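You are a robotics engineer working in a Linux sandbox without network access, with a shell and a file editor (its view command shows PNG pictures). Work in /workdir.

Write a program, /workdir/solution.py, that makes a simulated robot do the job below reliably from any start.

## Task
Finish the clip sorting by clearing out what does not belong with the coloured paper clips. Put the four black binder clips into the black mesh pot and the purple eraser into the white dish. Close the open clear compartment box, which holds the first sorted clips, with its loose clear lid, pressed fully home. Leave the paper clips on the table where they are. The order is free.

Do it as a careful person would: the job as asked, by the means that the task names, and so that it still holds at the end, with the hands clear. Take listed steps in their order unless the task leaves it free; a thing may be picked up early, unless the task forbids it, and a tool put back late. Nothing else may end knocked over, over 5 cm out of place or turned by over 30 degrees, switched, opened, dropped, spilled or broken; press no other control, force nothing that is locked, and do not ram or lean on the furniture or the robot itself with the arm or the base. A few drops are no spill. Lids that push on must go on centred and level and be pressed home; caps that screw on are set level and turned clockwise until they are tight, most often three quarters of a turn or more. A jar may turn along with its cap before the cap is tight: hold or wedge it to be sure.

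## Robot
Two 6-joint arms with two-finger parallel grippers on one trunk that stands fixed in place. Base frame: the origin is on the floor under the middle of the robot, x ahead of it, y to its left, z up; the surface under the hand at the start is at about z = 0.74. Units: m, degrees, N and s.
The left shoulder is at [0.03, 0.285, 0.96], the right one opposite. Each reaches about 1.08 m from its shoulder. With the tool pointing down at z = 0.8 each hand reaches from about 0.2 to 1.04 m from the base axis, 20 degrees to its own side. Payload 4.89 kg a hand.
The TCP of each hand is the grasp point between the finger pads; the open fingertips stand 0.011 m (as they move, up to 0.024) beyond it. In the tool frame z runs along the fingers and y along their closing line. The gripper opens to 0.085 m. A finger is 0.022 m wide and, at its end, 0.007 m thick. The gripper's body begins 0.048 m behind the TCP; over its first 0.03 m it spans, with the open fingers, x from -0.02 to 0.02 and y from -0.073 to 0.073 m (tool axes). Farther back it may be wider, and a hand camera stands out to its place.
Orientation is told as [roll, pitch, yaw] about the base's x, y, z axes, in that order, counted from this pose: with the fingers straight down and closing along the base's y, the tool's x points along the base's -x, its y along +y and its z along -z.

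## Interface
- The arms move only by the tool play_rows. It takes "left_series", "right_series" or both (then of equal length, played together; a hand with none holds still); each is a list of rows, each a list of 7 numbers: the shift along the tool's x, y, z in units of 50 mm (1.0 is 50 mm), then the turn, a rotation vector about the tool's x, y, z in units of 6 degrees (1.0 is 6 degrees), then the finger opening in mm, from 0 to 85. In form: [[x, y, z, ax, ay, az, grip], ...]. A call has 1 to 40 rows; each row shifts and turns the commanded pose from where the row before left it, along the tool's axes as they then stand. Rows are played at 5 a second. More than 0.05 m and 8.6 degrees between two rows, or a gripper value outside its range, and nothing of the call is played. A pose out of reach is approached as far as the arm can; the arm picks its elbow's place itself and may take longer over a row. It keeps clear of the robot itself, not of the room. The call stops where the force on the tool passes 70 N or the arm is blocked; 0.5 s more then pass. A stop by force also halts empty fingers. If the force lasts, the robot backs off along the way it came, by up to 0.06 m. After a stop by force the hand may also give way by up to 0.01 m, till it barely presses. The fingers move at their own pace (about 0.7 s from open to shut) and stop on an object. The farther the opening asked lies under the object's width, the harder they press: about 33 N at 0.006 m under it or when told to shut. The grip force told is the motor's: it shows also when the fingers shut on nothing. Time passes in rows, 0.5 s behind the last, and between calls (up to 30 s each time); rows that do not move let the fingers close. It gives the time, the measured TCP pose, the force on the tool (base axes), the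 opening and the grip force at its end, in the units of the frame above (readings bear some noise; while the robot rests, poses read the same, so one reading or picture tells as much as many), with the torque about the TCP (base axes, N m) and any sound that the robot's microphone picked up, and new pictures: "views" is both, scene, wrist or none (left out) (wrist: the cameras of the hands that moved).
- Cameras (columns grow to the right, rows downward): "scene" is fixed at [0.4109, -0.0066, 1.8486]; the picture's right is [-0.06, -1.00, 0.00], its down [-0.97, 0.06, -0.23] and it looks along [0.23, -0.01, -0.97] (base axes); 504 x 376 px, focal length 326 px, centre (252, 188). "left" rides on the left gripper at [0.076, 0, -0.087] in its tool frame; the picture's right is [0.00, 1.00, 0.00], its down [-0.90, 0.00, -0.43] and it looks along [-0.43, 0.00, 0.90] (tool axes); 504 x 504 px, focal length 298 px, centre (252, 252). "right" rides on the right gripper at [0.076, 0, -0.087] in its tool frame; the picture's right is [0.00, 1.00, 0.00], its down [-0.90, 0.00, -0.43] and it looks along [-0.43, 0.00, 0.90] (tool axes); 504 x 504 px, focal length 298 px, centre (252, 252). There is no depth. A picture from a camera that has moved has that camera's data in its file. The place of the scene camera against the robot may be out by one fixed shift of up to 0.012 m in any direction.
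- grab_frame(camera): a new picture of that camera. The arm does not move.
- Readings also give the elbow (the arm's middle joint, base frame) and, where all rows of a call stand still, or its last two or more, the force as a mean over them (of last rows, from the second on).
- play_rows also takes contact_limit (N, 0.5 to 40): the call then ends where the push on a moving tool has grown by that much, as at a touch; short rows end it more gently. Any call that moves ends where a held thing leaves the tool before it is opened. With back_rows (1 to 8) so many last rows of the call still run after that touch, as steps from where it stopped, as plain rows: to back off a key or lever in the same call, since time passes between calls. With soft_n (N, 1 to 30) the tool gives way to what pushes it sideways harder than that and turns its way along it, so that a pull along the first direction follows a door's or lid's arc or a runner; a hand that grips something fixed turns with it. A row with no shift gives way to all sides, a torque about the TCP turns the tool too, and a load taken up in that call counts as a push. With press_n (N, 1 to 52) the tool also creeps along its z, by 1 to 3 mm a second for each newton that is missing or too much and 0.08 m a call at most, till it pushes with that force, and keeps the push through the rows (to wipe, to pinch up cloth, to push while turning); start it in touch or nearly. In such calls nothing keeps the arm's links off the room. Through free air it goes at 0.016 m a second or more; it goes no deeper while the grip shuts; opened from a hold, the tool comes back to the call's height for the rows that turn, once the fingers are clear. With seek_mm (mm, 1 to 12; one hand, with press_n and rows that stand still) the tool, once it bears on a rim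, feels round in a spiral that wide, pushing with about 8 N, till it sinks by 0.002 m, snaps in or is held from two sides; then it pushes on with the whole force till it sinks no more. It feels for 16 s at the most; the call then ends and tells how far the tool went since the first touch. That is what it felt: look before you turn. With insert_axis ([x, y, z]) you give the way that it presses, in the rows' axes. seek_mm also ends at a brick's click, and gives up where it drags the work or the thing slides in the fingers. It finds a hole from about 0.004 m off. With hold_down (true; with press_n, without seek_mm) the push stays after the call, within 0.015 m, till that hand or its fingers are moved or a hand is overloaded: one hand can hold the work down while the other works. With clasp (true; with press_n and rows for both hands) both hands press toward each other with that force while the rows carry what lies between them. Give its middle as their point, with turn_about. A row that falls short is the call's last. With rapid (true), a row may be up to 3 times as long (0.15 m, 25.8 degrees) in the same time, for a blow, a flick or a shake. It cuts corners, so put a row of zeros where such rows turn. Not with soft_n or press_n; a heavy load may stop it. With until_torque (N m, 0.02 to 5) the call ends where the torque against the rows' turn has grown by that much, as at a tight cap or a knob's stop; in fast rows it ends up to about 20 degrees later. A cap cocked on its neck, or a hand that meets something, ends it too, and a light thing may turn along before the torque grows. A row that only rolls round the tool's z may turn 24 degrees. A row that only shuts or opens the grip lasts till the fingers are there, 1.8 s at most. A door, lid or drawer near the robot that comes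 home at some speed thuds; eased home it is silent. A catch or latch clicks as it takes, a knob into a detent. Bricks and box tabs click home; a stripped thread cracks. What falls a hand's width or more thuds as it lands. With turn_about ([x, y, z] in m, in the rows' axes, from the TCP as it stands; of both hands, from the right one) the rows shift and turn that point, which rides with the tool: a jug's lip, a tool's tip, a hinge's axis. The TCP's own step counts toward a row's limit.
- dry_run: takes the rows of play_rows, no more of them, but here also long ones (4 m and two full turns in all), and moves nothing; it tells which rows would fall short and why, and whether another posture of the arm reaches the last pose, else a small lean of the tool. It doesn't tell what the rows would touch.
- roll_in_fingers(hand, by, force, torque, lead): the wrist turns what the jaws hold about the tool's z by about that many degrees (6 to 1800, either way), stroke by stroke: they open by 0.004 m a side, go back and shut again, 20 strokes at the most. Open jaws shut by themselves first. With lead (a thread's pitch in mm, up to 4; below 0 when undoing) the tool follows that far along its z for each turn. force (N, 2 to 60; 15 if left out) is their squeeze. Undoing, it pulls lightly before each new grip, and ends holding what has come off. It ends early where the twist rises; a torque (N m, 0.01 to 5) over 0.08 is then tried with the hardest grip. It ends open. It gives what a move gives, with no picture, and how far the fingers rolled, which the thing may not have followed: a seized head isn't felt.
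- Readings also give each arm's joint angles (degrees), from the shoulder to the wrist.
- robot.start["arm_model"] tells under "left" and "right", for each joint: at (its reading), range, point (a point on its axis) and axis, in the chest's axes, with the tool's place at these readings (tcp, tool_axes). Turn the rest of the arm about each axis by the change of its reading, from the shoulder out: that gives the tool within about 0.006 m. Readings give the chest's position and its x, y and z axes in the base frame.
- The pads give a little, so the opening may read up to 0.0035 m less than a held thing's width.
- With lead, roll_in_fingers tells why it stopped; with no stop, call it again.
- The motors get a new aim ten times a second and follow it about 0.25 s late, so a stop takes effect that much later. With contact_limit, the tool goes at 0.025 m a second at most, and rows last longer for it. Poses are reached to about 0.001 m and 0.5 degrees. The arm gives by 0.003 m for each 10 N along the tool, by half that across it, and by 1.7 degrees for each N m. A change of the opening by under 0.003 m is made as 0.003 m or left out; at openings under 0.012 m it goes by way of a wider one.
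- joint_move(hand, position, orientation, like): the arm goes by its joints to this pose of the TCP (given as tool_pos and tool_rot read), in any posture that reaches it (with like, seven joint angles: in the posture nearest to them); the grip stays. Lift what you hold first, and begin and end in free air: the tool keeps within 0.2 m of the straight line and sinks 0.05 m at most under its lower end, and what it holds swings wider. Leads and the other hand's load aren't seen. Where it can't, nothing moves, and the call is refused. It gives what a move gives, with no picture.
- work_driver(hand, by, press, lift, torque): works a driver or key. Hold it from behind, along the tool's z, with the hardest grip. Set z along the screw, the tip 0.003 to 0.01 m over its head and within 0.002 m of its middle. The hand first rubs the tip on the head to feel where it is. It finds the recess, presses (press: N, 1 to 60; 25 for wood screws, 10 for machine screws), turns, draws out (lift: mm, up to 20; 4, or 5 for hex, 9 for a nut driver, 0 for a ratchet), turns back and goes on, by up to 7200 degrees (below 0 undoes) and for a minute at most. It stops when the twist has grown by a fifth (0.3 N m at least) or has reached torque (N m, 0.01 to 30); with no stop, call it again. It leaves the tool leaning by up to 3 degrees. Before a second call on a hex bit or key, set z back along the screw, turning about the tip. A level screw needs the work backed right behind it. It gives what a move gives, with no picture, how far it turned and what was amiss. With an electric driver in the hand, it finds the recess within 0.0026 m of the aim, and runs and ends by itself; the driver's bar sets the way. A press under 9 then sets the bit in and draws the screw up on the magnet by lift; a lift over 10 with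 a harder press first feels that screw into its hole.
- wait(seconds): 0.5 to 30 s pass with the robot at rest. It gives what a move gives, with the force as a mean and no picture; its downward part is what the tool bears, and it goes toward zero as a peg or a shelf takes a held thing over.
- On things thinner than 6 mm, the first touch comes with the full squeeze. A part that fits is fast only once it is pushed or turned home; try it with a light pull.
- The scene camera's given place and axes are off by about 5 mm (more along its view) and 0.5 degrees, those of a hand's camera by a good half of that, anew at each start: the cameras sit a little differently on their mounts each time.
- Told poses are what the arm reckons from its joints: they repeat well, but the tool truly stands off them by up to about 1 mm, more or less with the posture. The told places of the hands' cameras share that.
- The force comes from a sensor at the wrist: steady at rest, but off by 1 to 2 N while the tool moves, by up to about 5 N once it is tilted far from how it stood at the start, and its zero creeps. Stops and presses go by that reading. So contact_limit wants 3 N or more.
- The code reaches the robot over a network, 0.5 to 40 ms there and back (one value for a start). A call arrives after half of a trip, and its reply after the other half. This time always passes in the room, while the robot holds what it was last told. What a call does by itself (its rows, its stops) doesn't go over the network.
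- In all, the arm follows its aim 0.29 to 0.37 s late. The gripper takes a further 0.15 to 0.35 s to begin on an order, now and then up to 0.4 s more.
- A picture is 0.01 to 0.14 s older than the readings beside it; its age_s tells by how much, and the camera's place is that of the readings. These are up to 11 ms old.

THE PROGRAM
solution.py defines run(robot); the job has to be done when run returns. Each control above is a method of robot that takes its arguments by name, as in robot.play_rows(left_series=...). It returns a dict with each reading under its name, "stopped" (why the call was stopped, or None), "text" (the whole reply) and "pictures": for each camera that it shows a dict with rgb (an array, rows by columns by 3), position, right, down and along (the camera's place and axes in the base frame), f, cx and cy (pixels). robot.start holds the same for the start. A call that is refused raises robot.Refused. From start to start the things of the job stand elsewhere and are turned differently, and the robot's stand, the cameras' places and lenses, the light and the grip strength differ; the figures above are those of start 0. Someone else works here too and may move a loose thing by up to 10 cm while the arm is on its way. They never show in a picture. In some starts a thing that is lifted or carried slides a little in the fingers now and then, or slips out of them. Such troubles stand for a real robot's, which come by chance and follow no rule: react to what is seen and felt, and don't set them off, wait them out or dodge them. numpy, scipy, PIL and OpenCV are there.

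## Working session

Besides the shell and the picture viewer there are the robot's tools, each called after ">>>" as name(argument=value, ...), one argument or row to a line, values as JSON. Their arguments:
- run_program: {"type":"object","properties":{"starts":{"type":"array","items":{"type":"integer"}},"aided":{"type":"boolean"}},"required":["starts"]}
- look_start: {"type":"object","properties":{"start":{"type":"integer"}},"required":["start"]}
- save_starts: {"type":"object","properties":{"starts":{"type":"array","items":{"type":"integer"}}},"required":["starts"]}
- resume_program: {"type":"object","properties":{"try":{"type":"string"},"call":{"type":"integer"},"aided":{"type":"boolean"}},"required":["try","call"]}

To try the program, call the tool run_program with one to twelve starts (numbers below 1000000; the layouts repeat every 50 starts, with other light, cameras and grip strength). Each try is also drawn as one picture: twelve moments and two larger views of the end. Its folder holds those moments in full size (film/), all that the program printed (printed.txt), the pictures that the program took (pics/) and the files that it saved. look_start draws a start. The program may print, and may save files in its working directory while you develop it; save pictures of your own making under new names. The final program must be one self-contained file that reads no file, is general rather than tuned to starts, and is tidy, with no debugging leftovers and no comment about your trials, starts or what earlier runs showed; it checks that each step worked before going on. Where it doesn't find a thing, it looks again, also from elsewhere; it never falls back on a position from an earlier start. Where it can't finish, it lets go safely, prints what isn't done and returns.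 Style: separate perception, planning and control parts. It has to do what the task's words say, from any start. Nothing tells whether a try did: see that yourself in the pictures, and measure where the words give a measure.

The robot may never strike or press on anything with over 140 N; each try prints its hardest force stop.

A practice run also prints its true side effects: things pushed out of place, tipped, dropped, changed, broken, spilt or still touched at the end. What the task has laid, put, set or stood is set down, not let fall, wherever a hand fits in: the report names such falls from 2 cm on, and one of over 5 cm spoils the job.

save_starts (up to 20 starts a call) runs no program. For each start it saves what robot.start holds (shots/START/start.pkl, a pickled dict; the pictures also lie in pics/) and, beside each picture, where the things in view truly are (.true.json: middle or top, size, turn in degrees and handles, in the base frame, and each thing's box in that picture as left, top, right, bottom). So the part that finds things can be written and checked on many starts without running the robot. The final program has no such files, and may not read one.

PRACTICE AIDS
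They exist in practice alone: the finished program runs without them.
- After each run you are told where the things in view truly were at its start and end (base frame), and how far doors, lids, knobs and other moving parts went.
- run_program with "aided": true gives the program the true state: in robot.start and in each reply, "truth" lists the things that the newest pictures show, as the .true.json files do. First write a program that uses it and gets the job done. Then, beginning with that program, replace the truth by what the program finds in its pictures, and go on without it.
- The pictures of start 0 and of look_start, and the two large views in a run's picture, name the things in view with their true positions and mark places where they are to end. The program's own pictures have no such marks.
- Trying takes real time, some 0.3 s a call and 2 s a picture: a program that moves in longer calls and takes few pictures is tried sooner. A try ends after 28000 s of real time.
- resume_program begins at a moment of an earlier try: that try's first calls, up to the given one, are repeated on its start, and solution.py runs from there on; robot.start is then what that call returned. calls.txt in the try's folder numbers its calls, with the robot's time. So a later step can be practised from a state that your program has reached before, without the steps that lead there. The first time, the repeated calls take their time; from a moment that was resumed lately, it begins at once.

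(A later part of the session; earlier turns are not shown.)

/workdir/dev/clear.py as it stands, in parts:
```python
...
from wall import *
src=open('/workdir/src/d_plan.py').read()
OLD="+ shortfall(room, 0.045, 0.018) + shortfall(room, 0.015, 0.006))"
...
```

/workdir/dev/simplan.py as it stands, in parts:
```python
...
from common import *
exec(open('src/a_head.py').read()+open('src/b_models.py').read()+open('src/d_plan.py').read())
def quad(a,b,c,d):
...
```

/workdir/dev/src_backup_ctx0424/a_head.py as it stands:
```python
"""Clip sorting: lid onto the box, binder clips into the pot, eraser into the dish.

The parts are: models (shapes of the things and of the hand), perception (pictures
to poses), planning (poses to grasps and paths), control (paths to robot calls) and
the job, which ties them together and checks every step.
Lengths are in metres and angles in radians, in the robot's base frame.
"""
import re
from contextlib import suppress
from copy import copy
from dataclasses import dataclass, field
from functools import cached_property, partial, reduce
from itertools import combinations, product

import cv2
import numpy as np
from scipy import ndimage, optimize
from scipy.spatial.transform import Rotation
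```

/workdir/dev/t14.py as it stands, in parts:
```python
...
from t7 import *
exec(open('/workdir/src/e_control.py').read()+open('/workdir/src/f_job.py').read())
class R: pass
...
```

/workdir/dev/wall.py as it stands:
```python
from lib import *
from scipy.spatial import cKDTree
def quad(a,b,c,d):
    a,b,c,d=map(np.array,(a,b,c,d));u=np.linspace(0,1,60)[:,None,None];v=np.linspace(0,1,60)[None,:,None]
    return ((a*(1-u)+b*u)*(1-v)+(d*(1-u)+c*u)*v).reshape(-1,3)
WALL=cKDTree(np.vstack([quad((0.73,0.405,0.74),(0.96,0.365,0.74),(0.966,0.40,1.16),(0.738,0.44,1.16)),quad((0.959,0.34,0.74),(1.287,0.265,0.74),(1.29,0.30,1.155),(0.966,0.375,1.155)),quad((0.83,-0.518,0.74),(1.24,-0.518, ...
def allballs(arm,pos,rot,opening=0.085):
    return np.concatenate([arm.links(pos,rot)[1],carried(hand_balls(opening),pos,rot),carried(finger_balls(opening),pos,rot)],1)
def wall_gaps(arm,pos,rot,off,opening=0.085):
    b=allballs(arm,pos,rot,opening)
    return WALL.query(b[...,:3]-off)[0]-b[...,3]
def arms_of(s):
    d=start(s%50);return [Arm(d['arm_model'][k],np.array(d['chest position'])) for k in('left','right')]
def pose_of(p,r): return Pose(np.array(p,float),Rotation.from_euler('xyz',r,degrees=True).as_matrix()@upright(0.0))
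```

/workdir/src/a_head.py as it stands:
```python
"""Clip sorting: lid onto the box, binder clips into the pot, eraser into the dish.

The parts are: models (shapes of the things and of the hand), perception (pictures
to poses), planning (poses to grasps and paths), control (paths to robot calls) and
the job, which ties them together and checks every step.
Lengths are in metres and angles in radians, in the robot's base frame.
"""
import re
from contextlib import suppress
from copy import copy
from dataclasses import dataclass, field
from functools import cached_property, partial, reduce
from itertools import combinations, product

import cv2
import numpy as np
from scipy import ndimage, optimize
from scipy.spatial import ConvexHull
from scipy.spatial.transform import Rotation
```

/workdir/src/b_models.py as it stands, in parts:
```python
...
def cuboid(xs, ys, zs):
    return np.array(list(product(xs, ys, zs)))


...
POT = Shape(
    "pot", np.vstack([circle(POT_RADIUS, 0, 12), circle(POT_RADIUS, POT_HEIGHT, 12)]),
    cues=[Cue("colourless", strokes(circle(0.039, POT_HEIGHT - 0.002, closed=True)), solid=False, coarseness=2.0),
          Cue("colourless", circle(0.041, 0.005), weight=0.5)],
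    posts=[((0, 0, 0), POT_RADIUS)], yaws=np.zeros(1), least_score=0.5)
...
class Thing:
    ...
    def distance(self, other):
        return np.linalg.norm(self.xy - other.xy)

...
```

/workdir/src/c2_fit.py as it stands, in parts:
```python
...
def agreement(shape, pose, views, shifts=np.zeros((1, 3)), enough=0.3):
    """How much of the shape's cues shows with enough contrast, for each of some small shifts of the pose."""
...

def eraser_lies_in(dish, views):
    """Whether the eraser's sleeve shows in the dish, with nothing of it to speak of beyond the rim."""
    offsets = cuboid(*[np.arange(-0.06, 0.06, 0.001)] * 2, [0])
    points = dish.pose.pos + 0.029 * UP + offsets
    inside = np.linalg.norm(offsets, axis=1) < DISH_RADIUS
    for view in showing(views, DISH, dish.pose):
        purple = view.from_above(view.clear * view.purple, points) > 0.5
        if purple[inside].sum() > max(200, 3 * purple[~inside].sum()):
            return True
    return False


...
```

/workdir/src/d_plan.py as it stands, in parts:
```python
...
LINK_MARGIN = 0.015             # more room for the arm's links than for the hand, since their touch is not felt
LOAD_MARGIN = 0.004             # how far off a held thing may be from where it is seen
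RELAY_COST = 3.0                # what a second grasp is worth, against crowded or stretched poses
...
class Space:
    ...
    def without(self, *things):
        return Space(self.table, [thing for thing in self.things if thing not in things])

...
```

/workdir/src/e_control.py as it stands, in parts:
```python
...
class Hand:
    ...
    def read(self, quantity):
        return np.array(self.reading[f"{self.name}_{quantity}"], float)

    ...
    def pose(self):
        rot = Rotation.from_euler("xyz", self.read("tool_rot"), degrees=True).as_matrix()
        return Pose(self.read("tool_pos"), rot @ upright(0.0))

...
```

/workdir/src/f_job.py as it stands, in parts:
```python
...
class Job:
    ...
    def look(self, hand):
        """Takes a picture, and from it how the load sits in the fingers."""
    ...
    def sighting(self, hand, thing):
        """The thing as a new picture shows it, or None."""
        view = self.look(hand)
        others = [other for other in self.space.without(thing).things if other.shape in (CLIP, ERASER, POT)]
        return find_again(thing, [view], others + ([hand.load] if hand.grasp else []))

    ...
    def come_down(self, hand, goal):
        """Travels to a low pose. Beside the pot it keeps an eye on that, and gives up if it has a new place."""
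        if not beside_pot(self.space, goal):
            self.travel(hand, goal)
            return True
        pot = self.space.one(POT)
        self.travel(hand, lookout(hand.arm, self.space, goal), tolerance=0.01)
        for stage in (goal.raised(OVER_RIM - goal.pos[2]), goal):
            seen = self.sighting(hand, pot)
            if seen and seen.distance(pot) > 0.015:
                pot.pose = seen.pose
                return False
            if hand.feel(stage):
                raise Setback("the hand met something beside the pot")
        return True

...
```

```bash
cd /workdir; ls runs/059_start409 runs/058_start400; cat dev/summ.py; for r in 056_start392 056_start342 059_start409 059_start407 059_start403; do echo $r; grep -B1 -A8 "find_in_hand binder clip" runs/$r/log.txt | grep -A3 "find_again pot" | grep -v "pic\|search\|plan_path" | cut -c1-170 | head -40; done
```

```text
runs/058_start400:
calls.txt
film
film.png
pics
printed.txt
solution.py

runs/059_start409:
calls.txt
film
film.png
log.txt
map.pkl
map1.pkl
map2.pkl
map3.pkl
pics
printed.txt
solution.py
from wall import *
import re,ast
for run in sorted(glob.glob(f'runs/{sys.argv[1]}*')):
    s=int(run.split('start')[1]);txt=open(run+'/log.txt').read();out=[]
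    stocks=re.findall(r"STOCK.*?\n((?:    .*\n)+)",txt)
    if not stocks: continue
    first=re.findall(r"    (\w+(?: clip)?) (\d\.\d+)",stocks[0]);out.append(' '.join(f"{n[0] if n!='binder clip' else 'c'}{v[2:]}" for n,v in first))
    out.append('lid '+','.join(v[2:] for st in stocks[1:] for v in re.findall(r"    lid (\d\.\d+)",st)))
    last=re.findall(r"search binder clip (\[.*\]) \d\d\.\ds",txt)[-1];out.append('lastclip '+str([(*a,b) for a,b in ast.literal_eval(last)][:1]))
    fa={}
    for n,v in re.findall(r"find_again (\D+?) (\d\.\d+)",txt): fa[n]=min(fa.get(n,1),float(v))
    out.append('close '+' '.join(f"{n[0] if n!='binder clip' else 'c'}{round(v*100)}" for n,v in fa.items())+' none%d'%txt.count('find_again None'))
    out.append('hand %.2f'%min(map(float,re.findall(r"find_in_hand \D+? (-?\d\.\d+)",txt))))
    out.append('tries %d press %d'%(len(re.findall('find_again box',txt)),txt.count('press_n')))
    sl=[np.abs(np.array(m.split(),float)).max() for m in re.findall(r"slid \[(.*?)\]",txt)];out.append('slid %.1f'%max(sl))
    if s%50<30:
        arms=arms_of(s);off=offset(s%50);lastp={};gap=1
        for m in re.finditer(r"  #(\d+) t\S+ (\w) rows\d+ (?:\{.*?\})? (\[.*?\]) (\[.*?\])",txt):
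            a=arms[m[2]=='r'];p=pose_of(ast.literal_eval(m[3]),ast.literal_eval(m[4]));gap=min(gap,wall_gaps(a,p.pos[None],p.rot[None],off).min())
        out.append('wall %.3f'%gap)
    print(s,' | '.join(out))
056_start392
find_again pot 0.70 [0.5422, -0.2145, 0.74] [0.0, 0.0, 0.0] moved [0.1 0.2 0. ] 0.1s
  #71 t171.7 r rows1  [0.5471, -0.2208, 0.8825] [-0.1, -0.2, 127.7] w0.032 F[-0.3, 0.9, 0.3] M[-0.12, -0.01, -0.02]  
  #72 t172.5 r rows1  [0.5469, -0.2196, 0.8849] [-0.1, -0.2, 127.7] w0.032 F[0.0, 0.4, 0.3] M[-0.05, 0.01, -0.03]  
  #73 t176.0 r rows14 {'contact_limit': 3} [0.5462, -0.2203, 0.8382] [-0.1, -0.2, 127.7] w0.032 F[0.2, 0.7, 0.5] M[-0.07, 0.02, -0.01]  
--
find_again pot 0.68 [0.543, -0.2162, 0.74] [0.0, 0.0, 0.0] moved [ 0.9 -1.7  0. ] 0.1s
  #75 t178.1 r rows2  [0.5462, -0.2203, 0.8382] [-0.1, -0.2, 127.7] w0.0376 F[0.1, 0.8, 0.7] M[-0.09, 0.0, -0.01]  
  #76 t180.0 r rows6  [0.5463, -0.2194, 0.8842] [-0.1, -0.2, 127.7] w0.0376 F[0.4, 0.3, -0.2] M[-0.02, 0.04, -0.03]  
  #77 t181.8 r rows2  [0.5463, -0.2193, 0.8842] [-0.1, -0.2, 127.7] w0.0852 F[0.2, 0.4, -0.6] M[-0.03, 0.01, -0.03]  
--
find_again pot 0.69 [0.5415, -0.2139, 0.74] [0.0, 0.0, 0.0] moved [-0.6  0.5  0. ] 0.1s
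  #89 t212.2 r rows1  [0.5391, -0.2186, 0.8844] [-0.1, -0.1, -120.2] w0.032 F[0.3, 0.5, 0.3] M[-0.06, 0.03, -0.01]  
  #90 t215.7 r rows14 {'contact_limit': 3} [0.5389, -0.2188, 0.8376] [-0.1, -0.1, -120.2] w0.032 F[0.1, -0.1, -0.3] M[0.02, 0.02, 0.0]  
--
find_again pot 0.75 [0.542, -0.2132, 0.74] [0.0, 0.0, 0.0] moved [0.5 0.8 0. ] 0.1s
  #92 t217.4 r rows2  [0.5389, -0.2188, 0.8375] [-0.1, -0.1, -120.2] w0.0368 F[0.3, -0.1, 0.0] M[0.03, 0.04, 0.0]  
  #93 t219.3 r rows6  [0.5387, -0.2189, 0.8843] [-0.1, -0.1, -120.2] w0.0368 F[-0.3, 0.6, -0.5] M[-0.08, -0.05, -0.02]  
  #94 t220.9 r rows2  [0.5387, -0.2189, 0.8842] [-0.1, -0.1, -120.2] w0.0852 F[-0.2, 0.7, -0.5] M[-0.09, -0.04, -0.04]  
--
find_again pot 0.80 [0.5419, -0.2147, 0.74] [0.0, 0.0, 0.0] moved [ 0.4 -0.7  0. ] 0.1s
  #106 t247.9 r rows1  [0.5377, -0.2167, 0.8911] [0.2, 0.0, 30.3] w0.032 F[0.3, 0.5, 0.2] M[-0.06, 0.05, -0.02]  
  #107 t252.0 r rows17 {'contact_limit': 3} [0.5378, -0.2168, 0.8376] [0.2, 0.0, 30.3] w0.032 F[1.1, 0.2, -0.2] M[-0.02, 0.14, 0.01]  
--
find_again pot 0.84 [0.5408, -0.2155, 0.74] [0.0, 0.0, 0.0] moved [-1.1 -0.8  0. ] 0.0s
  #109 t253.6 r rows2  [0.5378, -0.2168, 0.8376] [0.2, 0.0, 29.8] w0.0368 F[0.9, 0.3, -0.1] M[-0.03, 0.1, 0.0]  
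  #110 t255.7 r rows7  [0.5379, -0.2167, 0.8912] [0.2, 0.0, 29.8] w0.0368 F[1.0, -0.2, -0.4] M[0.05, 0.16, -0.02]  
  #111 t257.6 r rows2  [0.5379, -0.2167, 0.8912] [0.2, 0.0, 29.8] w0.0852 F[1.0, -0.2, -0.3] M[0.06, 0.15, -0.01]  
--
find_again pot 0.72 [0.5425, -0.213, 0.74] [0.0, 0.0, 0.0] moved [0.6 1.7 0. ] 0.1s
  #124 t294.7 l rows1  [0.5448, -0.2216, 0.8924] [-0.1, 0.0, 97.7] w0.032 F[-0.6, -0.1, -0.6] M[0.03, -0.09, -0.01]  
  #125 t298.8 l rows17 {'contact_limit': 3} [0.5449, -0.2214, 0.8371] [-0.1, 0.0, 97.7] w0.032 F[-0.4, 0.3, 0.0] M[-0.03, -0.06, 0.02]  
--
find_again pot 0.76 [0.5413, -0.2165, 0.74] [0.0, 0.0, 0.0] moved [-1.2 -3.6  0. ] 0.1s
  #127 t300.4 l rows2  [0.5448, -0.2214, 0.837] [-0.1, 0.0, 97.7] w0.0368 F[-0.2, 0.4, 0.1] M[-0.05, -0.04, 0.02]  
  #128 t302.5 l rows7  [0.5447, -0.2215, 0.8927] [-0.1, 0.0, 97.7] w0.0368 F[-0.3, -0.1, -0.4] M[0.02, -0.04, -0.01]  
  #129 t304.4 l rows2  [0.5447, -0.2216, 0.8927] [-0.1, 0.0, 97.7] w0.0852 F[-0.6, 0.1, -0.4] M[0.0, -0.09, -0.01]  
056_start342
find_again pot 0.70 [0.5408, -0.2159, 0.74] [0.0, 0.0, 0.0] moved [-0.7 -0.5  0. ] 0.1s
  #70 t169.2 r rows1  [0.5447, -0.2208, 0.8846] [0.0, -0.2, 127.5] w0.032 F[0.6, 0.4, 0.2] M[-0.05, 0.1, -0.02]  
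  #71 t172.8 r rows15 {'contact_limit': 3} [0.5451, -0.2203, 0.8371] [0.0, -0.2, 127.5] w0.032 F[-0.5, -0.1, -0.4] M[0.02, -0.07, 0.0]  
--
find_again pot 0.66 [0.5416, -0.2167, 0.74] [0.0, 0.0, 0.0] moved [ 0.8 -0.8  0. ] 0.1s
  #73 t174.4 r rows2  [0.5451, -0.2203, 0.8371] [0.0, -0.2, 127.5] w0.0367 F[-0.4, -0.2, -0.1] M[0.02, -0.05, 0.0]  
  #74 t176.3 r rows6  [0.5444, -0.2203, 0.8845] [0.0, -0.2, 127.5] w0.0367 F[-0.3, 0.6, -0.1] M[-0.08, -0.03, -0.03]  
  #75 t178.1 r rows2  [0.5444, -0.2203, 0.8845] [0.0, -0.2, 127.5] w0.085 F[-0.2, 0.5, -0.2] M[-0.08, -0.02, -0.02]  
--
find_again pot 0.76 [0.5415, -0.2162, 0.74] [0.0, 0.0, 0.0] moved [ 0.7 -0.3  0. ] 0.1s
  #86 t201.3 r rows1  [0.5379, -0.2217, 0.8837] [0.5, 0.0, 60.1] w0.032 F[0.3, 0.3, 0.0] M[-0.04, 0.06, -0.02]  
  #87 t204.9 r rows15 {'contact_limit': 3} [0.5387, -0.2215, 0.8374] [0.2, -0.3, 60.1] w0.032 F[0.8, 0.6, 0.6] M[-0.1, 0.13, 0.0]  
--
find_again pot 0.85 [0.5401, -0.2169, 0.74] [0.0, 0.0, 0.0] moved [-1.3 -0.7  0. ] 0.1s
  #89 t206.4 r rows2  [0.5386, -0.2215, 0.8374] [0.2, -0.3, 60.1] w0.0367 F[0.7, 0.7, 0.6] M[-0.1, 0.11, 0.0]  
  #90 t208.3 r rows6  [0.5384, -0.2215, 0.8841] [0.2, -0.3, 60.1] w0.0367 F[-0.5, 0.4, -0.8] M[-0.07, -0.06, -0.02]  
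  #91 t210.2 r rows2  [0.5384, -0.2214, 0.8841] [0.2, -0.3, 60.1] w0.085 F[-0.5, 0.4, -0.9] M[-0.07, -0.05, -0.02]  
--
find_again pot 0.81 [0.5419, -0.2171, 0.74] [0.0, 0.0, 0.0] moved [ 0.4 -0.9  0. ] 0.0s
  #107 t250.4 r rows1  [0.5424, -0.2169, 0.8974] [0.1, 0.1, 45.2] w0.032 F[-1.2, 0.8, -0.6] M[-0.1, -0.15, -0.01]  
  #108 t254.7 r rows18 {'contact_limit': 3} [0.5429, -0.2161, 0.8378] [0.0, 0.1, 45.2] w0.032 F[-0.7, 0.1, 0.3] M[-0.02, -0.1, 0.0]  
--
find_again pot 0.84 [0.542, -0.2175, 0.74] [0.0, 0.0, 0.0] moved [ 0.  -0.5  0. ] 0.0s
  #110 t256.3 r rows2  [0.5428, -0.2161, 0.8378] [0.1, 0.1, 44.7] w0.0367 F[-0.9, 0.1, 0.5] M[-0.03, -0.12, -0.01]  
  #111 t258.6 r rows8  [0.543, -0.2161, 0.8973] [0.0, 0.1, 44.7] w0.0367 F[-0.6, 0.1, 0.4] M[-0.02, -0.07, -0.03]  
  #112 t260.5 r rows2  [0.543, -0.2161, 0.8973] [0.0, 0.1, 44.7] w0.085 F[-0.7, -0.1, 0.3] M[0.01, -0.1, -0.04]  
--
find_again pot 0.73 [0.5434, -0.2142, 0.74] [0.0, 0.0, 0.0] moved [1.4 2.9 0. ] 0.1s
  #126 t299.2 l rows1  [0.5445, -0.2211, 0.8926] [-0.1, 0.2, 97.7] w0.032 F[-1.7, 0.1, 0.3] M[-0.02, -0.24, 0.01]  
  #127 t303.2 l rows17 {'contact_limit': 3} [0.5444, -0.2216, 0.8377] [-0.1, 0.2, 97.7] w0.032 F[-0.2, 0.1, 1.1] M[0.0, -0.04, 0.02]  
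--
find_again pot 0.80 [0.5425, -0.2167, 0.74] [0.0, 0.0, 0.0] moved [-0.8 -2.6  0. ] 0.0s
  #129 t304.9 l rows2  [0.5444, -0.2216, 0.8378] [-0.1, 0.2, 97.7] w0.0367 F[-0.3, -0.3, 1.4] M[0.06, -0.06, 0.01]  
  #130 t307.0 l rows7  [0.5443, -0.2212, 0.8923] [-0.1, 0.2, 97.7] w0.0367 F[-1.2, 0.2, 0.7] M[-0.04, -0.17, -0.03]  
  #131 t308.6 l rows2  [0.5443, -0.2212, 0.8922] [-0.1, 0.2, 97.7] w0.085 F[-1.3, 0.3, 0.5] M[-0.04, -0.19, -0.04]  
059_start409
find_again pot 0.79 [0.5576, -0.1775, 0.74] [0.0, 0.0, 0.0] moved [-0.3  0.5  0. ] 0.1s
  #74 t177.3 r rows1  [0.5455, -0.1788, 0.884] [0.0, 0.0, 14.8] w0.032 F[0.2, 1.1, -0.9] M[-0.14, 0.03, 0.01]  
  #75 t178.2 r rows1  [0.547, -0.18, 0.8839] [0.0, 0.0, 14.8] w0.032 F[-0.1, 1.0, -0.6] M[-0.13, -0.02, 0.01]  
  #76 t181.7 r rows14 {'contact_limit': 3} [0.547, -0.1801, 0.838] [0.0, 0.0, 14.8] w0.032 F[0.1, 1.0, 0.0] M[-0.13, 0.02, 0.0]  
--
find_again pot 0.49 [0.5564, -0.1777, 0.74] [0.0, 0.0, 0.0] moved [-1.2 -0.3  0. ] 0.1s
  #78 t183.3 r rows2  [0.547, -0.1801, 0.838] [0.0, 0.0, 14.8] w0.0369 F[0.3, 1.0, 0.1] M[-0.14, 0.04, 0.0]  
  #79 t185.2 r rows6  [0.5472, -0.1802, 0.8841] [0.0, 0.0, 14.8] w0.0369 F[0.1, 0.3, -1.2] M[-0.04, 0.03, -0.01]  
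  #80 t187.0 r rows2  [0.5472, -0.1802, 0.8841] [0.0, 0.0, 14.8] w0.0853 F[0.1, 0.4, -1.0] M[-0.05, 0.01, -0.02]  
--
find_again pot 0.74 [0.5532, -0.1791, 0.74] [0.0, 0.0, 0.0] moved [-4.4 -1.7  0. ] 0.1s
  #91 t210.4 r rows1  [0.5589, -0.1887, 0.8828] [0.2, 0.1, 120.1] w0.032 F[0.2, 0.8, -0.3] M[-0.1, 0.03, -0.01]  
  #92 t213.8 r rows14 {'contact_limit': 3} [0.5593, -0.1887, 0.8369] [0.2, 0.1, 120.1] w0.032 F[0.0, 0.9, 0.2] M[-0.11, -0.03, 0.01]  
--
find_again pot 0.84 [0.5539, -0.1787, 0.74] [0.0, 0.0, 0.0] moved [0.7 0.5 0. ] 0.0s
  #97 t218.1 r rows1  [0.5599, -0.1896, 0.8833] [0.2, 0.1, 120.1] w0.032 F[-0.4, 1.0, -0.7] M[-0.13, -0.07, -0.01]  
  #98 t221.6 r rows14 {'contact_limit': 3} [0.5601, -0.1894, 0.8372] [0.2, 0.1, 120.1] w0.032 F[-0.3, 1.1, -0.7] M[-0.16, -0.05, -0.01]  
--
find_again pot 0.83 [0.5542, -0.1784, 0.74] [0.0, 0.0, 0.0] moved [0.3 0.3 0. ] 0.0s
  #103 t225.8 r rows1  [0.5608, -0.1885, 0.8832] [0.2, 0.1, 120.1] w0.032 F[0.3, 0.9, -0.6] M[-0.13, 0.03, 0.0]  
  #104 t229.3 r rows14 {'contact_limit': 3} [0.5605, -0.189, 0.8371] [0.2, 0.1, 120.1] w0.032 F[0.0, 0.9, -0.3] M[-0.1, 0.0, 0.0]  
--
find_again pot 0.85 [0.5543, -0.1779, 0.74] [0.0, 0.0, 0.0] moved [0.1 0.5 0. ] 0.0s
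  #110 t244.1 r rows21 {'contact_limit': 4.0} [0.605, -0.2999, 0.8729] [0.1, 1.4, -0.8] w0.032 F[-0.7, 0.6, -0.4] M[-0.1, -0.1, 0.0]  
find_in_hand binder clip 0.99 [0.6028, -0.2985, 0.8534] [-0.4, 9.0, 0.1] slid [-1.  -0.   0.3] [ 0.   0.7 -0. ] 0.1s
--
find_again pot 0.74 [0.5552, -0.1775, 0.74] [0.0, 0.0, 0.0] moved [1.  0.9 0. ] 0.1s
  #112 t248.8 r rows19 {'contact_limit': 4.0} [0.6056, -0.3, 0.8112] [0.1, 1.4, -0.8] w0.032 F[0.2, 0.6, 0.7] M[-0.07, 0.01, 0.02]  
  #113 t252.0 r rows15 {'contact_limit': 4.0} [0.6058, -0.2996, 0.7695] [0.0, 1.4, -0.8] w0.032 F[0.0, 1.2, 0.5] M[-0.14, -0.08, 0.0] stopped in row 14 (right hand): the 
  #114 t253.5 r rows2  [0.6058, -0.2996, 0.7695] [0.0, 1.4, -0.8] w0.0439 F[-0.2, 1.0, -0.3] M[-0.13, -0.04, 0.0]  
--
find_again pot 0.79 [0.5543, -0.1779, 0.74] [0.0, 0.0, 0.0] moved [-0.   0.5  0. ] 0.1s
  #165 t372.8 r rows1  [0.5443, -0.181, 0.8827] [0.0, -0.1, 14.9] w0.032 F[0.1, 0.5, -0.8] M[-0.07, 0.0, -0.01]  
  #166 t376.2 r rows14 {'contact_limit': 3} [0.5447, -0.1812, 0.8363] [0.0, -0.1, 14.9] w0.032 F[-0.8, 0.4, -1.0] M[-0.06, -0.13, -0.01]  
--
find_again pot 0.47 [0.5532, -0.1775, 0.74] [0.0, 0.0, 0.0] moved [-1.1  0.4  0. ] 0.1s
  #168 t377.7 r rows2  [0.5447, -0.1812, 0.8363] [0.0, -0.1, 14.9] w0.0372 F[-0.7, 0.5, -1.0] M[-0.07, -0.1, 0.0]  
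  #169 t379.6 r rows6  [0.5442, -0.1813, 0.8819] [0.0, -0.1, 14.9] w0.0372 F[0.2, 0.4, -0.8] M[-0.05, 0.03, -0.02]  
  #170 t381.6 r rows2  [0.5443, -0.1813, 0.8819] [0.0, -0.1, 14.9] w0.0853 F[0.2, 0.3, -0.9] M[-0.06, 0.01, -0.02]  
--
059_start407
find_again pot 0.81 [0.5305, -0.3434, 0.74] [0.0, 0.0, 0.0] moved [-0.5  0.9  0. ] 0.0s
  #70 t168.6 r rows1  [0.5391, -0.3475, 0.8843] [0.0, 0.2, -30.1] w0.032 F[-0.1, -0.4, -1.0] M[0.06, 0.01, -0.01]  
  #71 t172.2 r rows15 {'contact_limit': 3} [0.5383, -0.3478, 0.8375] [0.0, 0.2, -30.1] w0.032 F[0.0, -0.6, 0.1] M[0.09, 0.0, 0.0]  
--
find_again pot 0.83 [0.5305, -0.3435, 0.74] [0.0, 0.0, 0.0] moved [ 0.  -0.1  0. ] 0.0s
  #73 t173.9 r rows2  [0.5383, -0.3478, 0.8375] [0.0, 0.2, -30.1] w0.0368 F[0.1, -0.6, 0.0] M[0.09, 0.01, -0.01]  
  #74 t175.8 r rows6  [0.5379, -0.3478, 0.8843] [0.0, 0.2, -30.1] w0.0368 F[0.0, -0.5, -0.9] M[0.09, 0.02, -0.02]  
  #75 t177.6 r rows2  [0.5379, -0.3478, 0.8843] [0.0, 0.2, -30.1] w0.0852 F[-0.1, -0.6, -0.6] M[0.1, -0.01, -0.02]  
--
find_again pot 0.78 [0.5304, -0.3438, 0.74] [0.0, 0.0, 0.0] moved [-0.1 -0.3  0. ] 0.1s
  #86 t199.2 r rows1  [0.518, -0.3423, 0.885] [0.1, -0.2, -0.4] w0.032 F[0.2, -0.5, -0.3] M[0.08, 0.05, -0.01]  
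  #87 t200.1 r rows1  [0.519, -0.3442, 0.8851] [0.1, -0.2, 0.1] w0.032 F[0.0, -0.9, 0.2] M[0.13, 0.01, 0.0]  
  #88 t203.7 r rows15 {'contact_limit': 3} [0.5192, -0.3439, 0.8371] [0.1, -0.2, 0.1] w0.032 F[0.4, -0.5, -0.1] M[0.08, 0.06, 0.0]  
--
find_again pot 0.45 [0.5293, -0.3434, 0.74] [0.0, 0.0, 0.0] moved [-1.1  0.4  0. ] 0.1s
  #90 t205.8 r rows2  [0.5193, -0.3439, 0.837] [-0.1, 0.3, 0.1] w0.0376 F[-0.2, -0.5, -0.4] M[0.06, -0.04, 0.0]  
  #91 t207.7 r rows6  [0.5189, -0.3437, 0.8848] [-0.1, 0.1, 0.1] w0.0376 F[-0.1, -0.5, -1.7] M[0.08, -0.02, -0.02]  
  #92 t209.3 r rows2  [0.5189, -0.3437, 0.8848] [-0.1, 0.1, 0.1] w0.0848 F[-0.1, -0.5, -1.7] M[0.08, -0.02, -0.01]  
--
find_again pot 0.83 [0.5262, -0.3465, 0.74] [0.0, 0.0, 0.0] moved [-4.2 -2.7  0. ] 0.1s
  #105 t236.3 r rows1  [0.5344, -0.3528, 0.8816] [0.1, 0.0, 142.5] w0.032 F[0.9, 0.0, -1.0] M[0.02, 0.13, 0.0]  
  #106 t239.7 r rows14 {'contact_limit': 3} [0.5346, -0.3529, 0.8367] [0.1, 0.0, 142.5] w0.032 F[0.1, -1.1, -0.3] M[0.19, 0.02, 0.01]  
--
find_again pot 0.83 [0.527, -0.3454, 0.74] [0.0, 0.0, 0.0] moved [0.8 1.1 0. ] 0.0s
  #111 t243.9 r rows1  [0.5351, -0.352, 0.8825] [0.1, 0.0, 142.5] w0.032 F[0.2, -0.3, -0.8] M[0.06, 0.03, 0.0]  
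  #112 t247.4 r rows14 {'contact_limit': 3} [0.5353, -0.3521, 0.8363] [0.1, 0.0, 142.5] w0.032 F[-0.4, -0.5, -0.1] M[0.08, -0.09, 0.0]  
--
find_again pot 0.83 [0.5265, -0.3458, 0.74] [0.0, 0.0, 0.0] moved [-0.5 -0.4  0. ] 0.0s
  #117 t251.6 r rows1  [0.534, -0.3518, 0.8816] [0.1, 0.0, 142.5] w0.032 F[0.1, -0.8, -1.1] M[0.13, 0.01, 0.0]  
  #118 t255.1 r rows14 {'contact_limit': 3} [0.5337, -0.3508, 0.8366] [0.1, 0.0, 142.5] w0.032 F[0.3, -0.8, -0.8] M[0.12, 0.04, 0.01]  
--
find_again pot 0.59 [0.5295, -0.348, 0.74] [0.0, 0.0, 0.0] moved [ 3.  -2.2  0. ] 0.1s
  #120 t257.6 r rows2  [0.5337, -0.3508, 0.8366] [0.1, 0.0, 142.5] w0.0372 F[0.5, -0.6, -0.7] M[0.09, 0.06, 0.02]  
  #121 t259.4 r rows6  [0.534, -0.3517, 0.8822] [0.1, 0.0, 142.5] w0.0372 F[0.5, -0.7, -0.6] M[0.11, 0.07, -0.01]  
  #122 t261.3 r rows2  [0.534, -0.3517, 0.8822] [0.1, 0.0, 142.5] w0.0848 F[0.4, -0.7, -0.5] M[0.1, 0.05, -0.01]  
--
find_again pot 0.82 [0.5269, -0.346, 0.74] [0.0, 0.0, 0.0] moved [0.8 0.4 0. ] 0.0s
  #175 t399.8 r rows1  [0.5226, -0.3521, 0.8816] [0.0, -0.1, -120.1] w0.032 F[0.2, -0.3, -0.8] M[0.05, 0.04, 0.0]  
  #176 t400.6 r rows1  [0.5221, -0.3532, 0.8839] [-0.3, 0.3, -120.0] w0.032 F[-0.1, -0.9, -0.4] M[0.16, -0.01, 0.0]  
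  #177 t404.0 r rows14 {'contact_limit': 3} [0.5226, -0.3536, 0.8378] [-0.2, 0.2, -120.0] w0.032 F[0.4, -0.7, -0.7] M[0.12, 0.05, 0.01]  
059_start403
find_again pot 0.85 [0.5995, -0.2705, 0.74] [0.0, 0.0, 0.0] moved [ 0.2 -0.5  0. ] 0.0s
  #70 t166.8 r rows1  [0.5982, -0.2813, 0.8833] [-0.1, 0.0, 82.6] w0.0321 F[0.2, 0.7, -0.1] M[-0.08, 0.03, 0.01]  
  #71 t170.4 r rows15 {'contact_limit': 3} [0.5985, -0.2815, 0.8363] [-0.1, 0.0, 82.6] w0.0321 F[1.1, 0.1, 0.0] M[-0.01, 0.15, 0.02]  
--
find_again pot 0.63 [0.5994, -0.2718, 0.74] [0.0, 0.0, 0.0] moved [-0.1 -1.4  0. ] 0.1s
  #73 t171.9 r rows2  [0.5985, -0.2815, 0.8364] [-0.1, 0.0, 82.6] w0.0369 F[0.9, 0.2, -0.1] M[-0.02, 0.13, 0.02]  
  #74 t173.7 r rows6  [0.5984, -0.2816, 0.8837] [-0.1, 0.0, 82.6] w0.0369 F[0.1, 0.1, -0.4] M[0.0, 0.0, 0.0]  
  #75 t175.5 r rows2  [0.5984, -0.2816, 0.8837] [-0.1, 0.0, 82.6] w0.0852 F[0.3, 0.4, -0.2] M[-0.05, 0.03, 0.01]  
--
find_again pot 0.85 [0.5996, -0.2773, 0.74] [0.0, 0.0, 0.0] moved [ 0.2 -6.8  0. ] 0.1s
  #86 t196.9 r rows1  [0.6023, -0.2688, 0.8869] [-0.1, 0.0, 75.3] w0.0321 F[-0.5, 0.3, -0.1] M[-0.03, -0.08, 0.01]  
  #87 t200.7 r rows16 {'contact_limit': 3} [0.6024, -0.2688, 0.8369] [-0.1, 0.0, 75.3] w0.0321 F[0.1, 0.0, 0.0] M[0.02, 0.0, 0.01]  
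--
find_again pot 0.87 [0.5996, -0.2777, 0.74] [0.0, 0.0, 0.0] moved [-0.1 -0.3  0. ] 0.0s
  #89 t202.3 r rows2  [0.6023, -0.2689, 0.836] [-0.1, 0.0, 75.3] w0.0369 F[0.3, 0.1, 0.0] M[0.0, 0.02, 0.0]  
  #90 t204.3 r rows7  [0.6023, -0.2689, 0.8869] [-0.1, 0.0, 75.3] w0.0369 F[0.2, 0.1, -0.7] M[-0.01, 0.03, 0.0]  
  #91 t206.2 r rows2  [0.6023, -0.2688, 0.887] [-0.1, 0.0, 75.3] w0.0852 F[0.1, 0.0, -0.5] M[0.0, 0.01, 0.0]  
--
find_again pot 0.87 [0.6008, -0.276, 0.74] [0.0, 0.0, 0.0] moved [1.2 1.3 0. ] 0.0s
  #103 t233.2 r rows1  [0.5975, -0.2871, 0.8817] [-0.1, -0.1, -112.1] w0.0321 F[0.5, -0.3, -0.4] M[0.04, 0.06, 0.01]  
  #104 t234.0 r rows1  [0.5968, -0.2859, 0.8828] [0.1, 0.4, -112.6] w0.0321 F[0.4, 0.0, -0.2] M[0.01, 0.05, 0.0]  
  #105 t237.4 r rows14 {'contact_limit': 3} [0.5962, -0.2865, 0.8371] [0.1, 0.3, -112.6] w0.0321 F[0.5, -0.2, 0.1] M[0.03, 0.05, 0.02]  
--
find_again pot 0.86 [0.6003, -0.2759, 0.74] [0.0, 0.0, 0.0] moved [-0.5  0.1  0. ] 0.0s
  #107 t239.1 r rows2  [0.5961, -0.2865, 0.8372] [0.1, 0.3, -112.6] w0.0363 F[0.1, -0.3, 0.5] M[0.09, 0.0, 0.01]  
  #108 t240.9 r rows6  [0.596, -0.2864, 0.8825] [0.1, 0.3, -112.6] w0.0369 F[0.3, -0.4, -0.4] M[0.06, 0.04, 0.0]  
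  #109 t242.7 r rows2  [0.596, -0.2864, 0.8824] [0.1, 0.3, -112.6] w0.0852 F[0.2, -0.5, -0.6] M[0.07, 0.03, 0.0]  
--
find_again pot 0.77 [0.5994, -0.2776, 0.74] [0.0, 0.0, 0.0] moved [-0.9  0.7  0. ] 0.1s
  #163 t384.4 l rows1  [0.5955, -0.2787, 0.8951] [0.3, 0.2, 30.0] w0.0321 F[0.2, -0.4, 0.0] M[0.08, 0.02, 0.03]  
  #164 t385.2 l rows1  [0.5962, -0.2799, 0.8975] [-0.2, -0.4, 30.1] w0.0321 F[0.3, 0.1, -0.3] M[-0.03, 0.04, 0.05]  
  #165 t389.4 l rows18 {'contact_limit': 3} [0.5958, -0.2797, 0.8379] [-0.2, -0.4, 30.1] w0.0321 F[0.0, -0.4, 0.4] M[0.06, -0.01, 0.06]  
--
find_again pot 0.82 [0.5994, -0.2777, 0.74] [0.0, 0.0, 0.0] moved [ 0.1 -0.   0. ] 0.0s
  #167 t391.1 l rows2  [0.5958, -0.2797, 0.838] [-0.2, -0.4, 30.1] w0.0369 F[0.0, -0.1, 0.6] M[0.02, 0.0, 0.05]  
  #168 t393.3 l rows8  [0.5958, -0.2795, 0.8974] [-0.2, -0.4, 30.1] w0.0369 F[0.3, -0.4, -0.8] M[0.06, 0.04, 0.05]  
  #169 t395.1 l rows2  [0.5957, -0.2795, 0.8974] [-0.2, -0.4, 30.0] w0.0852 F[0.3, -0.4, -0.5] M[0.06, 0.04, 0.06]  
```

```bash
cd /workdir; grep -B42 "does not go into" runs/056_start305/log.txt | grep -v "search\|plan_path" | cut -c1-220; python3 -c "
from PIL import Image
ims=[Image.open(f'runs/056_start305/pics/{n}_left.png') for n in ('165','171','178')]
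W=Image.new('RGB',(504*3,504))
for i,m in enumerate(ims): W.paste(m,((i%3)*504,(i//3)*504))
W.save('view/potlow.png')"
```

```text
  #130 t304.1 l rows2  [0.7828, 0.1606, 0.7681] [0.0, 24.9, -58.7] w0.032 F[-0.1, -0.5, 1.3] M[0.01, -0.09, -0.01]  
  #131 t306.0 l rows6  [0.7829, 0.1605, 0.8134] [0.0, 24.9, -58.7] w0.032 F[0.1, -0.2, 0.0] M[0.05, -0.02, -0.01]  
  #132 pic left
find_in_hand binder clip 0.95 [0.7775, 0.1675, 0.792] [-58.8, 7.3, -0.2] slid [ 0.3 -0.7  0.4] [ 0.  -0.7  0.4] 0.1s
  #133 t313.2 l rows31  [0.4939, -0.2587, 0.8918] [0.0, -0.3, -90.1] w0.032 F[-0.1, 0.2, -0.1] M[0.0, -0.01, 0.0]  
  #134 pic left
find_in_hand binder clip 0.92 [0.4932, -0.2596, 0.8698] [-90.2, -17.2, -0.1] slid [ 0.2  0.3 -1.2] [0.  0.6 0. ] 0.2s
find_again pot 0.77 [0.496, -0.2717, 0.74] [0.0, 0.0, 0.0] moved [-0.  -2.5  0. ] 0.1s
  #135 t314.3 l rows1  [0.4937, -0.2619, 0.8912] [0.1, 0.2, -90.1] w0.032 F[0.0, -0.4, -0.2] M[0.07, 0.0, 0.0]  
  #136 t315.1 l rows1  [0.4962, -0.264, 0.8917] [0.1, -0.2, -90.1] w0.032 F[-0.5, -0.1, 0.0] M[0.01, -0.08, 0.0]  
  #137 t318.5 l rows17 {'contact_limit': 3} [0.4967, -0.2642, 0.8493] [0.1, -0.3, -90.1] w0.032 F[0.0, 0.2, 0.4] M[0.01, -0.02, 0.01] stopped in row 14 (left hand): the force on the tool changed by as much as was asked; 
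  #138 pic left
find_in_hand binder clip 0.56 [0.4958, -0.261, 0.8273] [-90.1, -16.7, -0.0] slid [ 4.1 -0.2 -0. ] [ 0.   0.5 -0.2] 0.1s
find_again pot 0.78 [0.4953, -0.269, 0.74] [0.0, 0.0, 0.0] moved [-0.7  2.6  0. ] 0.1s
  #139 t320.8 l rows7  [0.4962, -0.2642, 0.9031] [0.0, -0.3, -90.1] w0.032 F[0.3, -0.5, -0.2] M[0.09, 0.04, -0.02]  
  #140 t321.9 l rows1  [0.4957, -0.2671, 0.8903] [0.1, 0.2, -90.1] w0.032 F[0.6, -0.3, -0.3] M[0.08, 0.07, 0.01]  
  #141 pic left
find_in_hand binder clip 0.95 [0.4948, -0.2668, 0.8686] [-89.9, -16.3, -0.0] slid [-3.1  0.  -0.2] [ 0.  -0.1 -0.1] 0.1s
find_again pot 0.74 [0.496, -0.2718, 0.74] [0.0, 0.0, 0.0] moved [ 0.  -0.1  0. ] 0.1s
  #142 t323.0 l rows1  [0.4958, -0.2637, 0.8904] [0.1, 0.2, -90.1] w0.032 F[-0.1, -0.5, 0.2] M[0.1, -0.02, 0.01]  
  #143 t326.2 l rows16 {'contact_limit': 3} [0.4957, -0.2637, 0.8491] [0.1, 0.1, -90.1] w0.032 F[-0.7, 0.2, 1.0] M[0.03, -0.07, 0.0] stopped in row 14 (left hand): the force on the tool changed by as much as was asked; t
  #144 pic left
find_in_hand binder clip 0.55 [0.4946, -0.2609, 0.8271] [-90.1, -16.2, -0.0] slid [ 2.5 -0.2  0.2] [0.  0.2 0.1] 0.1s
find_again pot 0.81 [0.4951, -0.2696, 0.74] [0.0, 0.0, 0.0] moved [-1.   2.2  0. ] 0.0s
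  #145 t328.4 l rows7  [0.4956, -0.2638, 0.9011] [-0.4, 0.2, -90.1] w0.032 F[0.0, -0.1, -0.6] M[0.03, -0.01, 0.0]  
  #146 t329.6 l rows1  [0.4956, -0.2659, 0.8902] [-0.4, 0.2, -90.1] w0.032 F[-0.1, -0.1, 0.4] M[0.04, -0.03, 0.02]  
  #147 pic left
find_in_hand binder clip 0.97 [0.4943, -0.2658, 0.869] [-89.9, -15.5, -0.5] slid [-2.7  0.  -0.8] [0.  0.6 0. ] 0.1s
find_again pot 0.75 [0.4959, -0.2719, 0.74] [0.0, 0.0, 0.0] moved [-0.1 -0.1  0. ] 0.1s
  #148 t330.6 l rows1  [0.4957, -0.2639, 0.8901] [-0.4, 0.1, -90.1] w0.032 F[0.5, -0.2, 0.2] M[0.06, 0.06, 0.01]  
  #149 t333.8 l rows16 {'contact_limit': 3} [0.496, -0.2645, 0.8492] [-0.4, 0.2, -90.1] w0.032 F[-0.1, 0.0, 0.6] M[0.02, -0.01, 0.01] stopped in row 13 (left hand): the force on the tool changed by as much as was asked; 
  #150 pic left
find_in_hand binder clip 0.58 [0.4952, -0.2622, 0.8278] [-90.2, -14.5, -0.5] slid [2.2 0.5 0.2] [0.  1.  0.2] 0.1s
find_again pot 0.82 [0.495, -0.2693, 0.74] [0.0, 0.0, 0.0] moved [-0.9  2.6  0. ] 0.0s
  #151 t336.1 l rows7  [0.4949, -0.264, 0.9021] [-0.4, 0.2, -90.1] w0.032 F[-0.3, 0.0, 0.2] M[0.03, -0.04, -0.01]  
SETBACK the binder clip does not go into the pot's mouth
```

View /workdir/view/potlow.png

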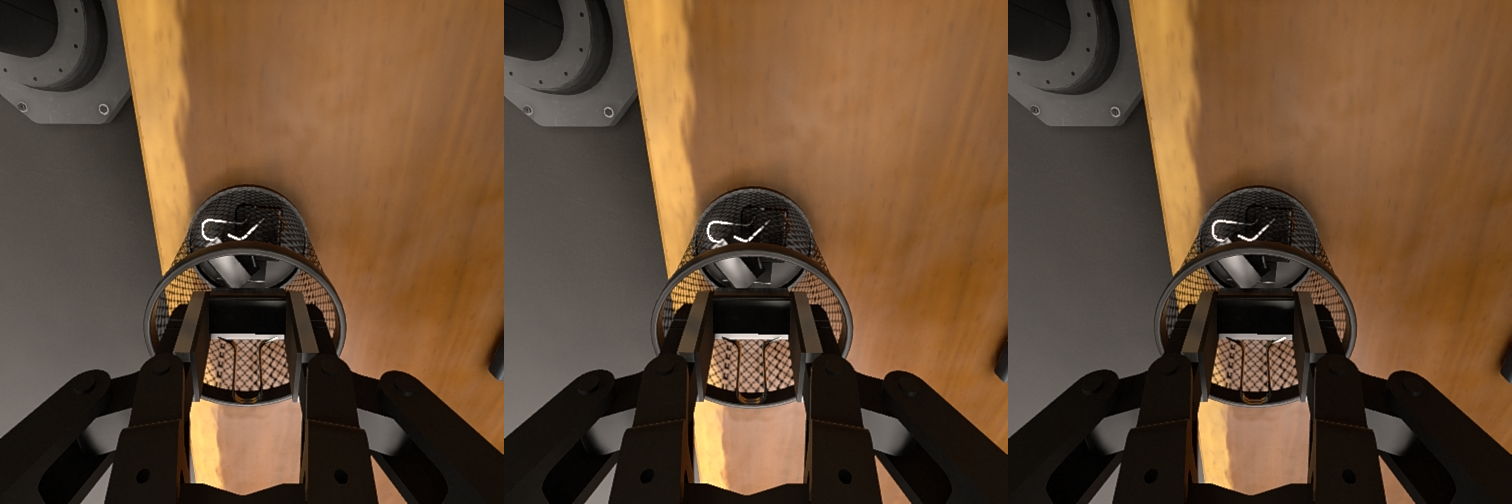

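```bash
cd /workdir; python3 - <<'E'
import re
def sub(f,a,b):
    s=open(f).read();assert s.count(a)==1,(f,a);open(f,'w').write(s.replace(a,b))
sub('src/a_head.py','from dataclasses import dataclass, field','from dataclasses import dataclass, field, replace')
sub('src/d_plan.py','LOAD_MARGIN = 0.004 ','LOAD_MARGIN = 0.003 ')
sub('src/c2_fit.py','''def eraser_lies_in(dish, views):''','''def pot_in_place(pot, view):
    """Whether a view from the pot's mouth shows it where it was; if the fingers hide its rim, by its foot alone."""
    shifts = cuboid(*[np.linspace(-0.008, 0.008, 9)] * 2, [0])
    foot = replace(POT, cues=POT.cues[1:])
    return any(agreement(shape, pot.pose, [view], shifts).max() > POT.least_score for shape in (POT, foot))


def eraser_lies_in(dish, views):''')
sub('src/f_job.py','''            seen = self.sighting(hand, pot)
            if hand.pose.pos[2] < goal.pos[2] + 0.008 and seen and seen.distance(pot) < 0.012:
                break
''','''            if hand.pose.pos[2] < goal.pos[2] + 0.008 and pot_in_place(pot, hand.look().without(hand.load)):
                break
''')
E
grep -n "replace" src/*.py; echo "_wrap('pot_in_place',lambda r,*a:r)" > /tmp/l; sed -i "/^_wrap('eraser_lies_in'/r /tmp/l" dev/trace.py; dev/build.sh dev/trace.py
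```

```text
src/a_head.py:11:from dataclasses import dataclass, field, replace
src/c2_fit.py:226:    foot = replace(POT, cues=POT.cues[1:])
1825 solution.py
```

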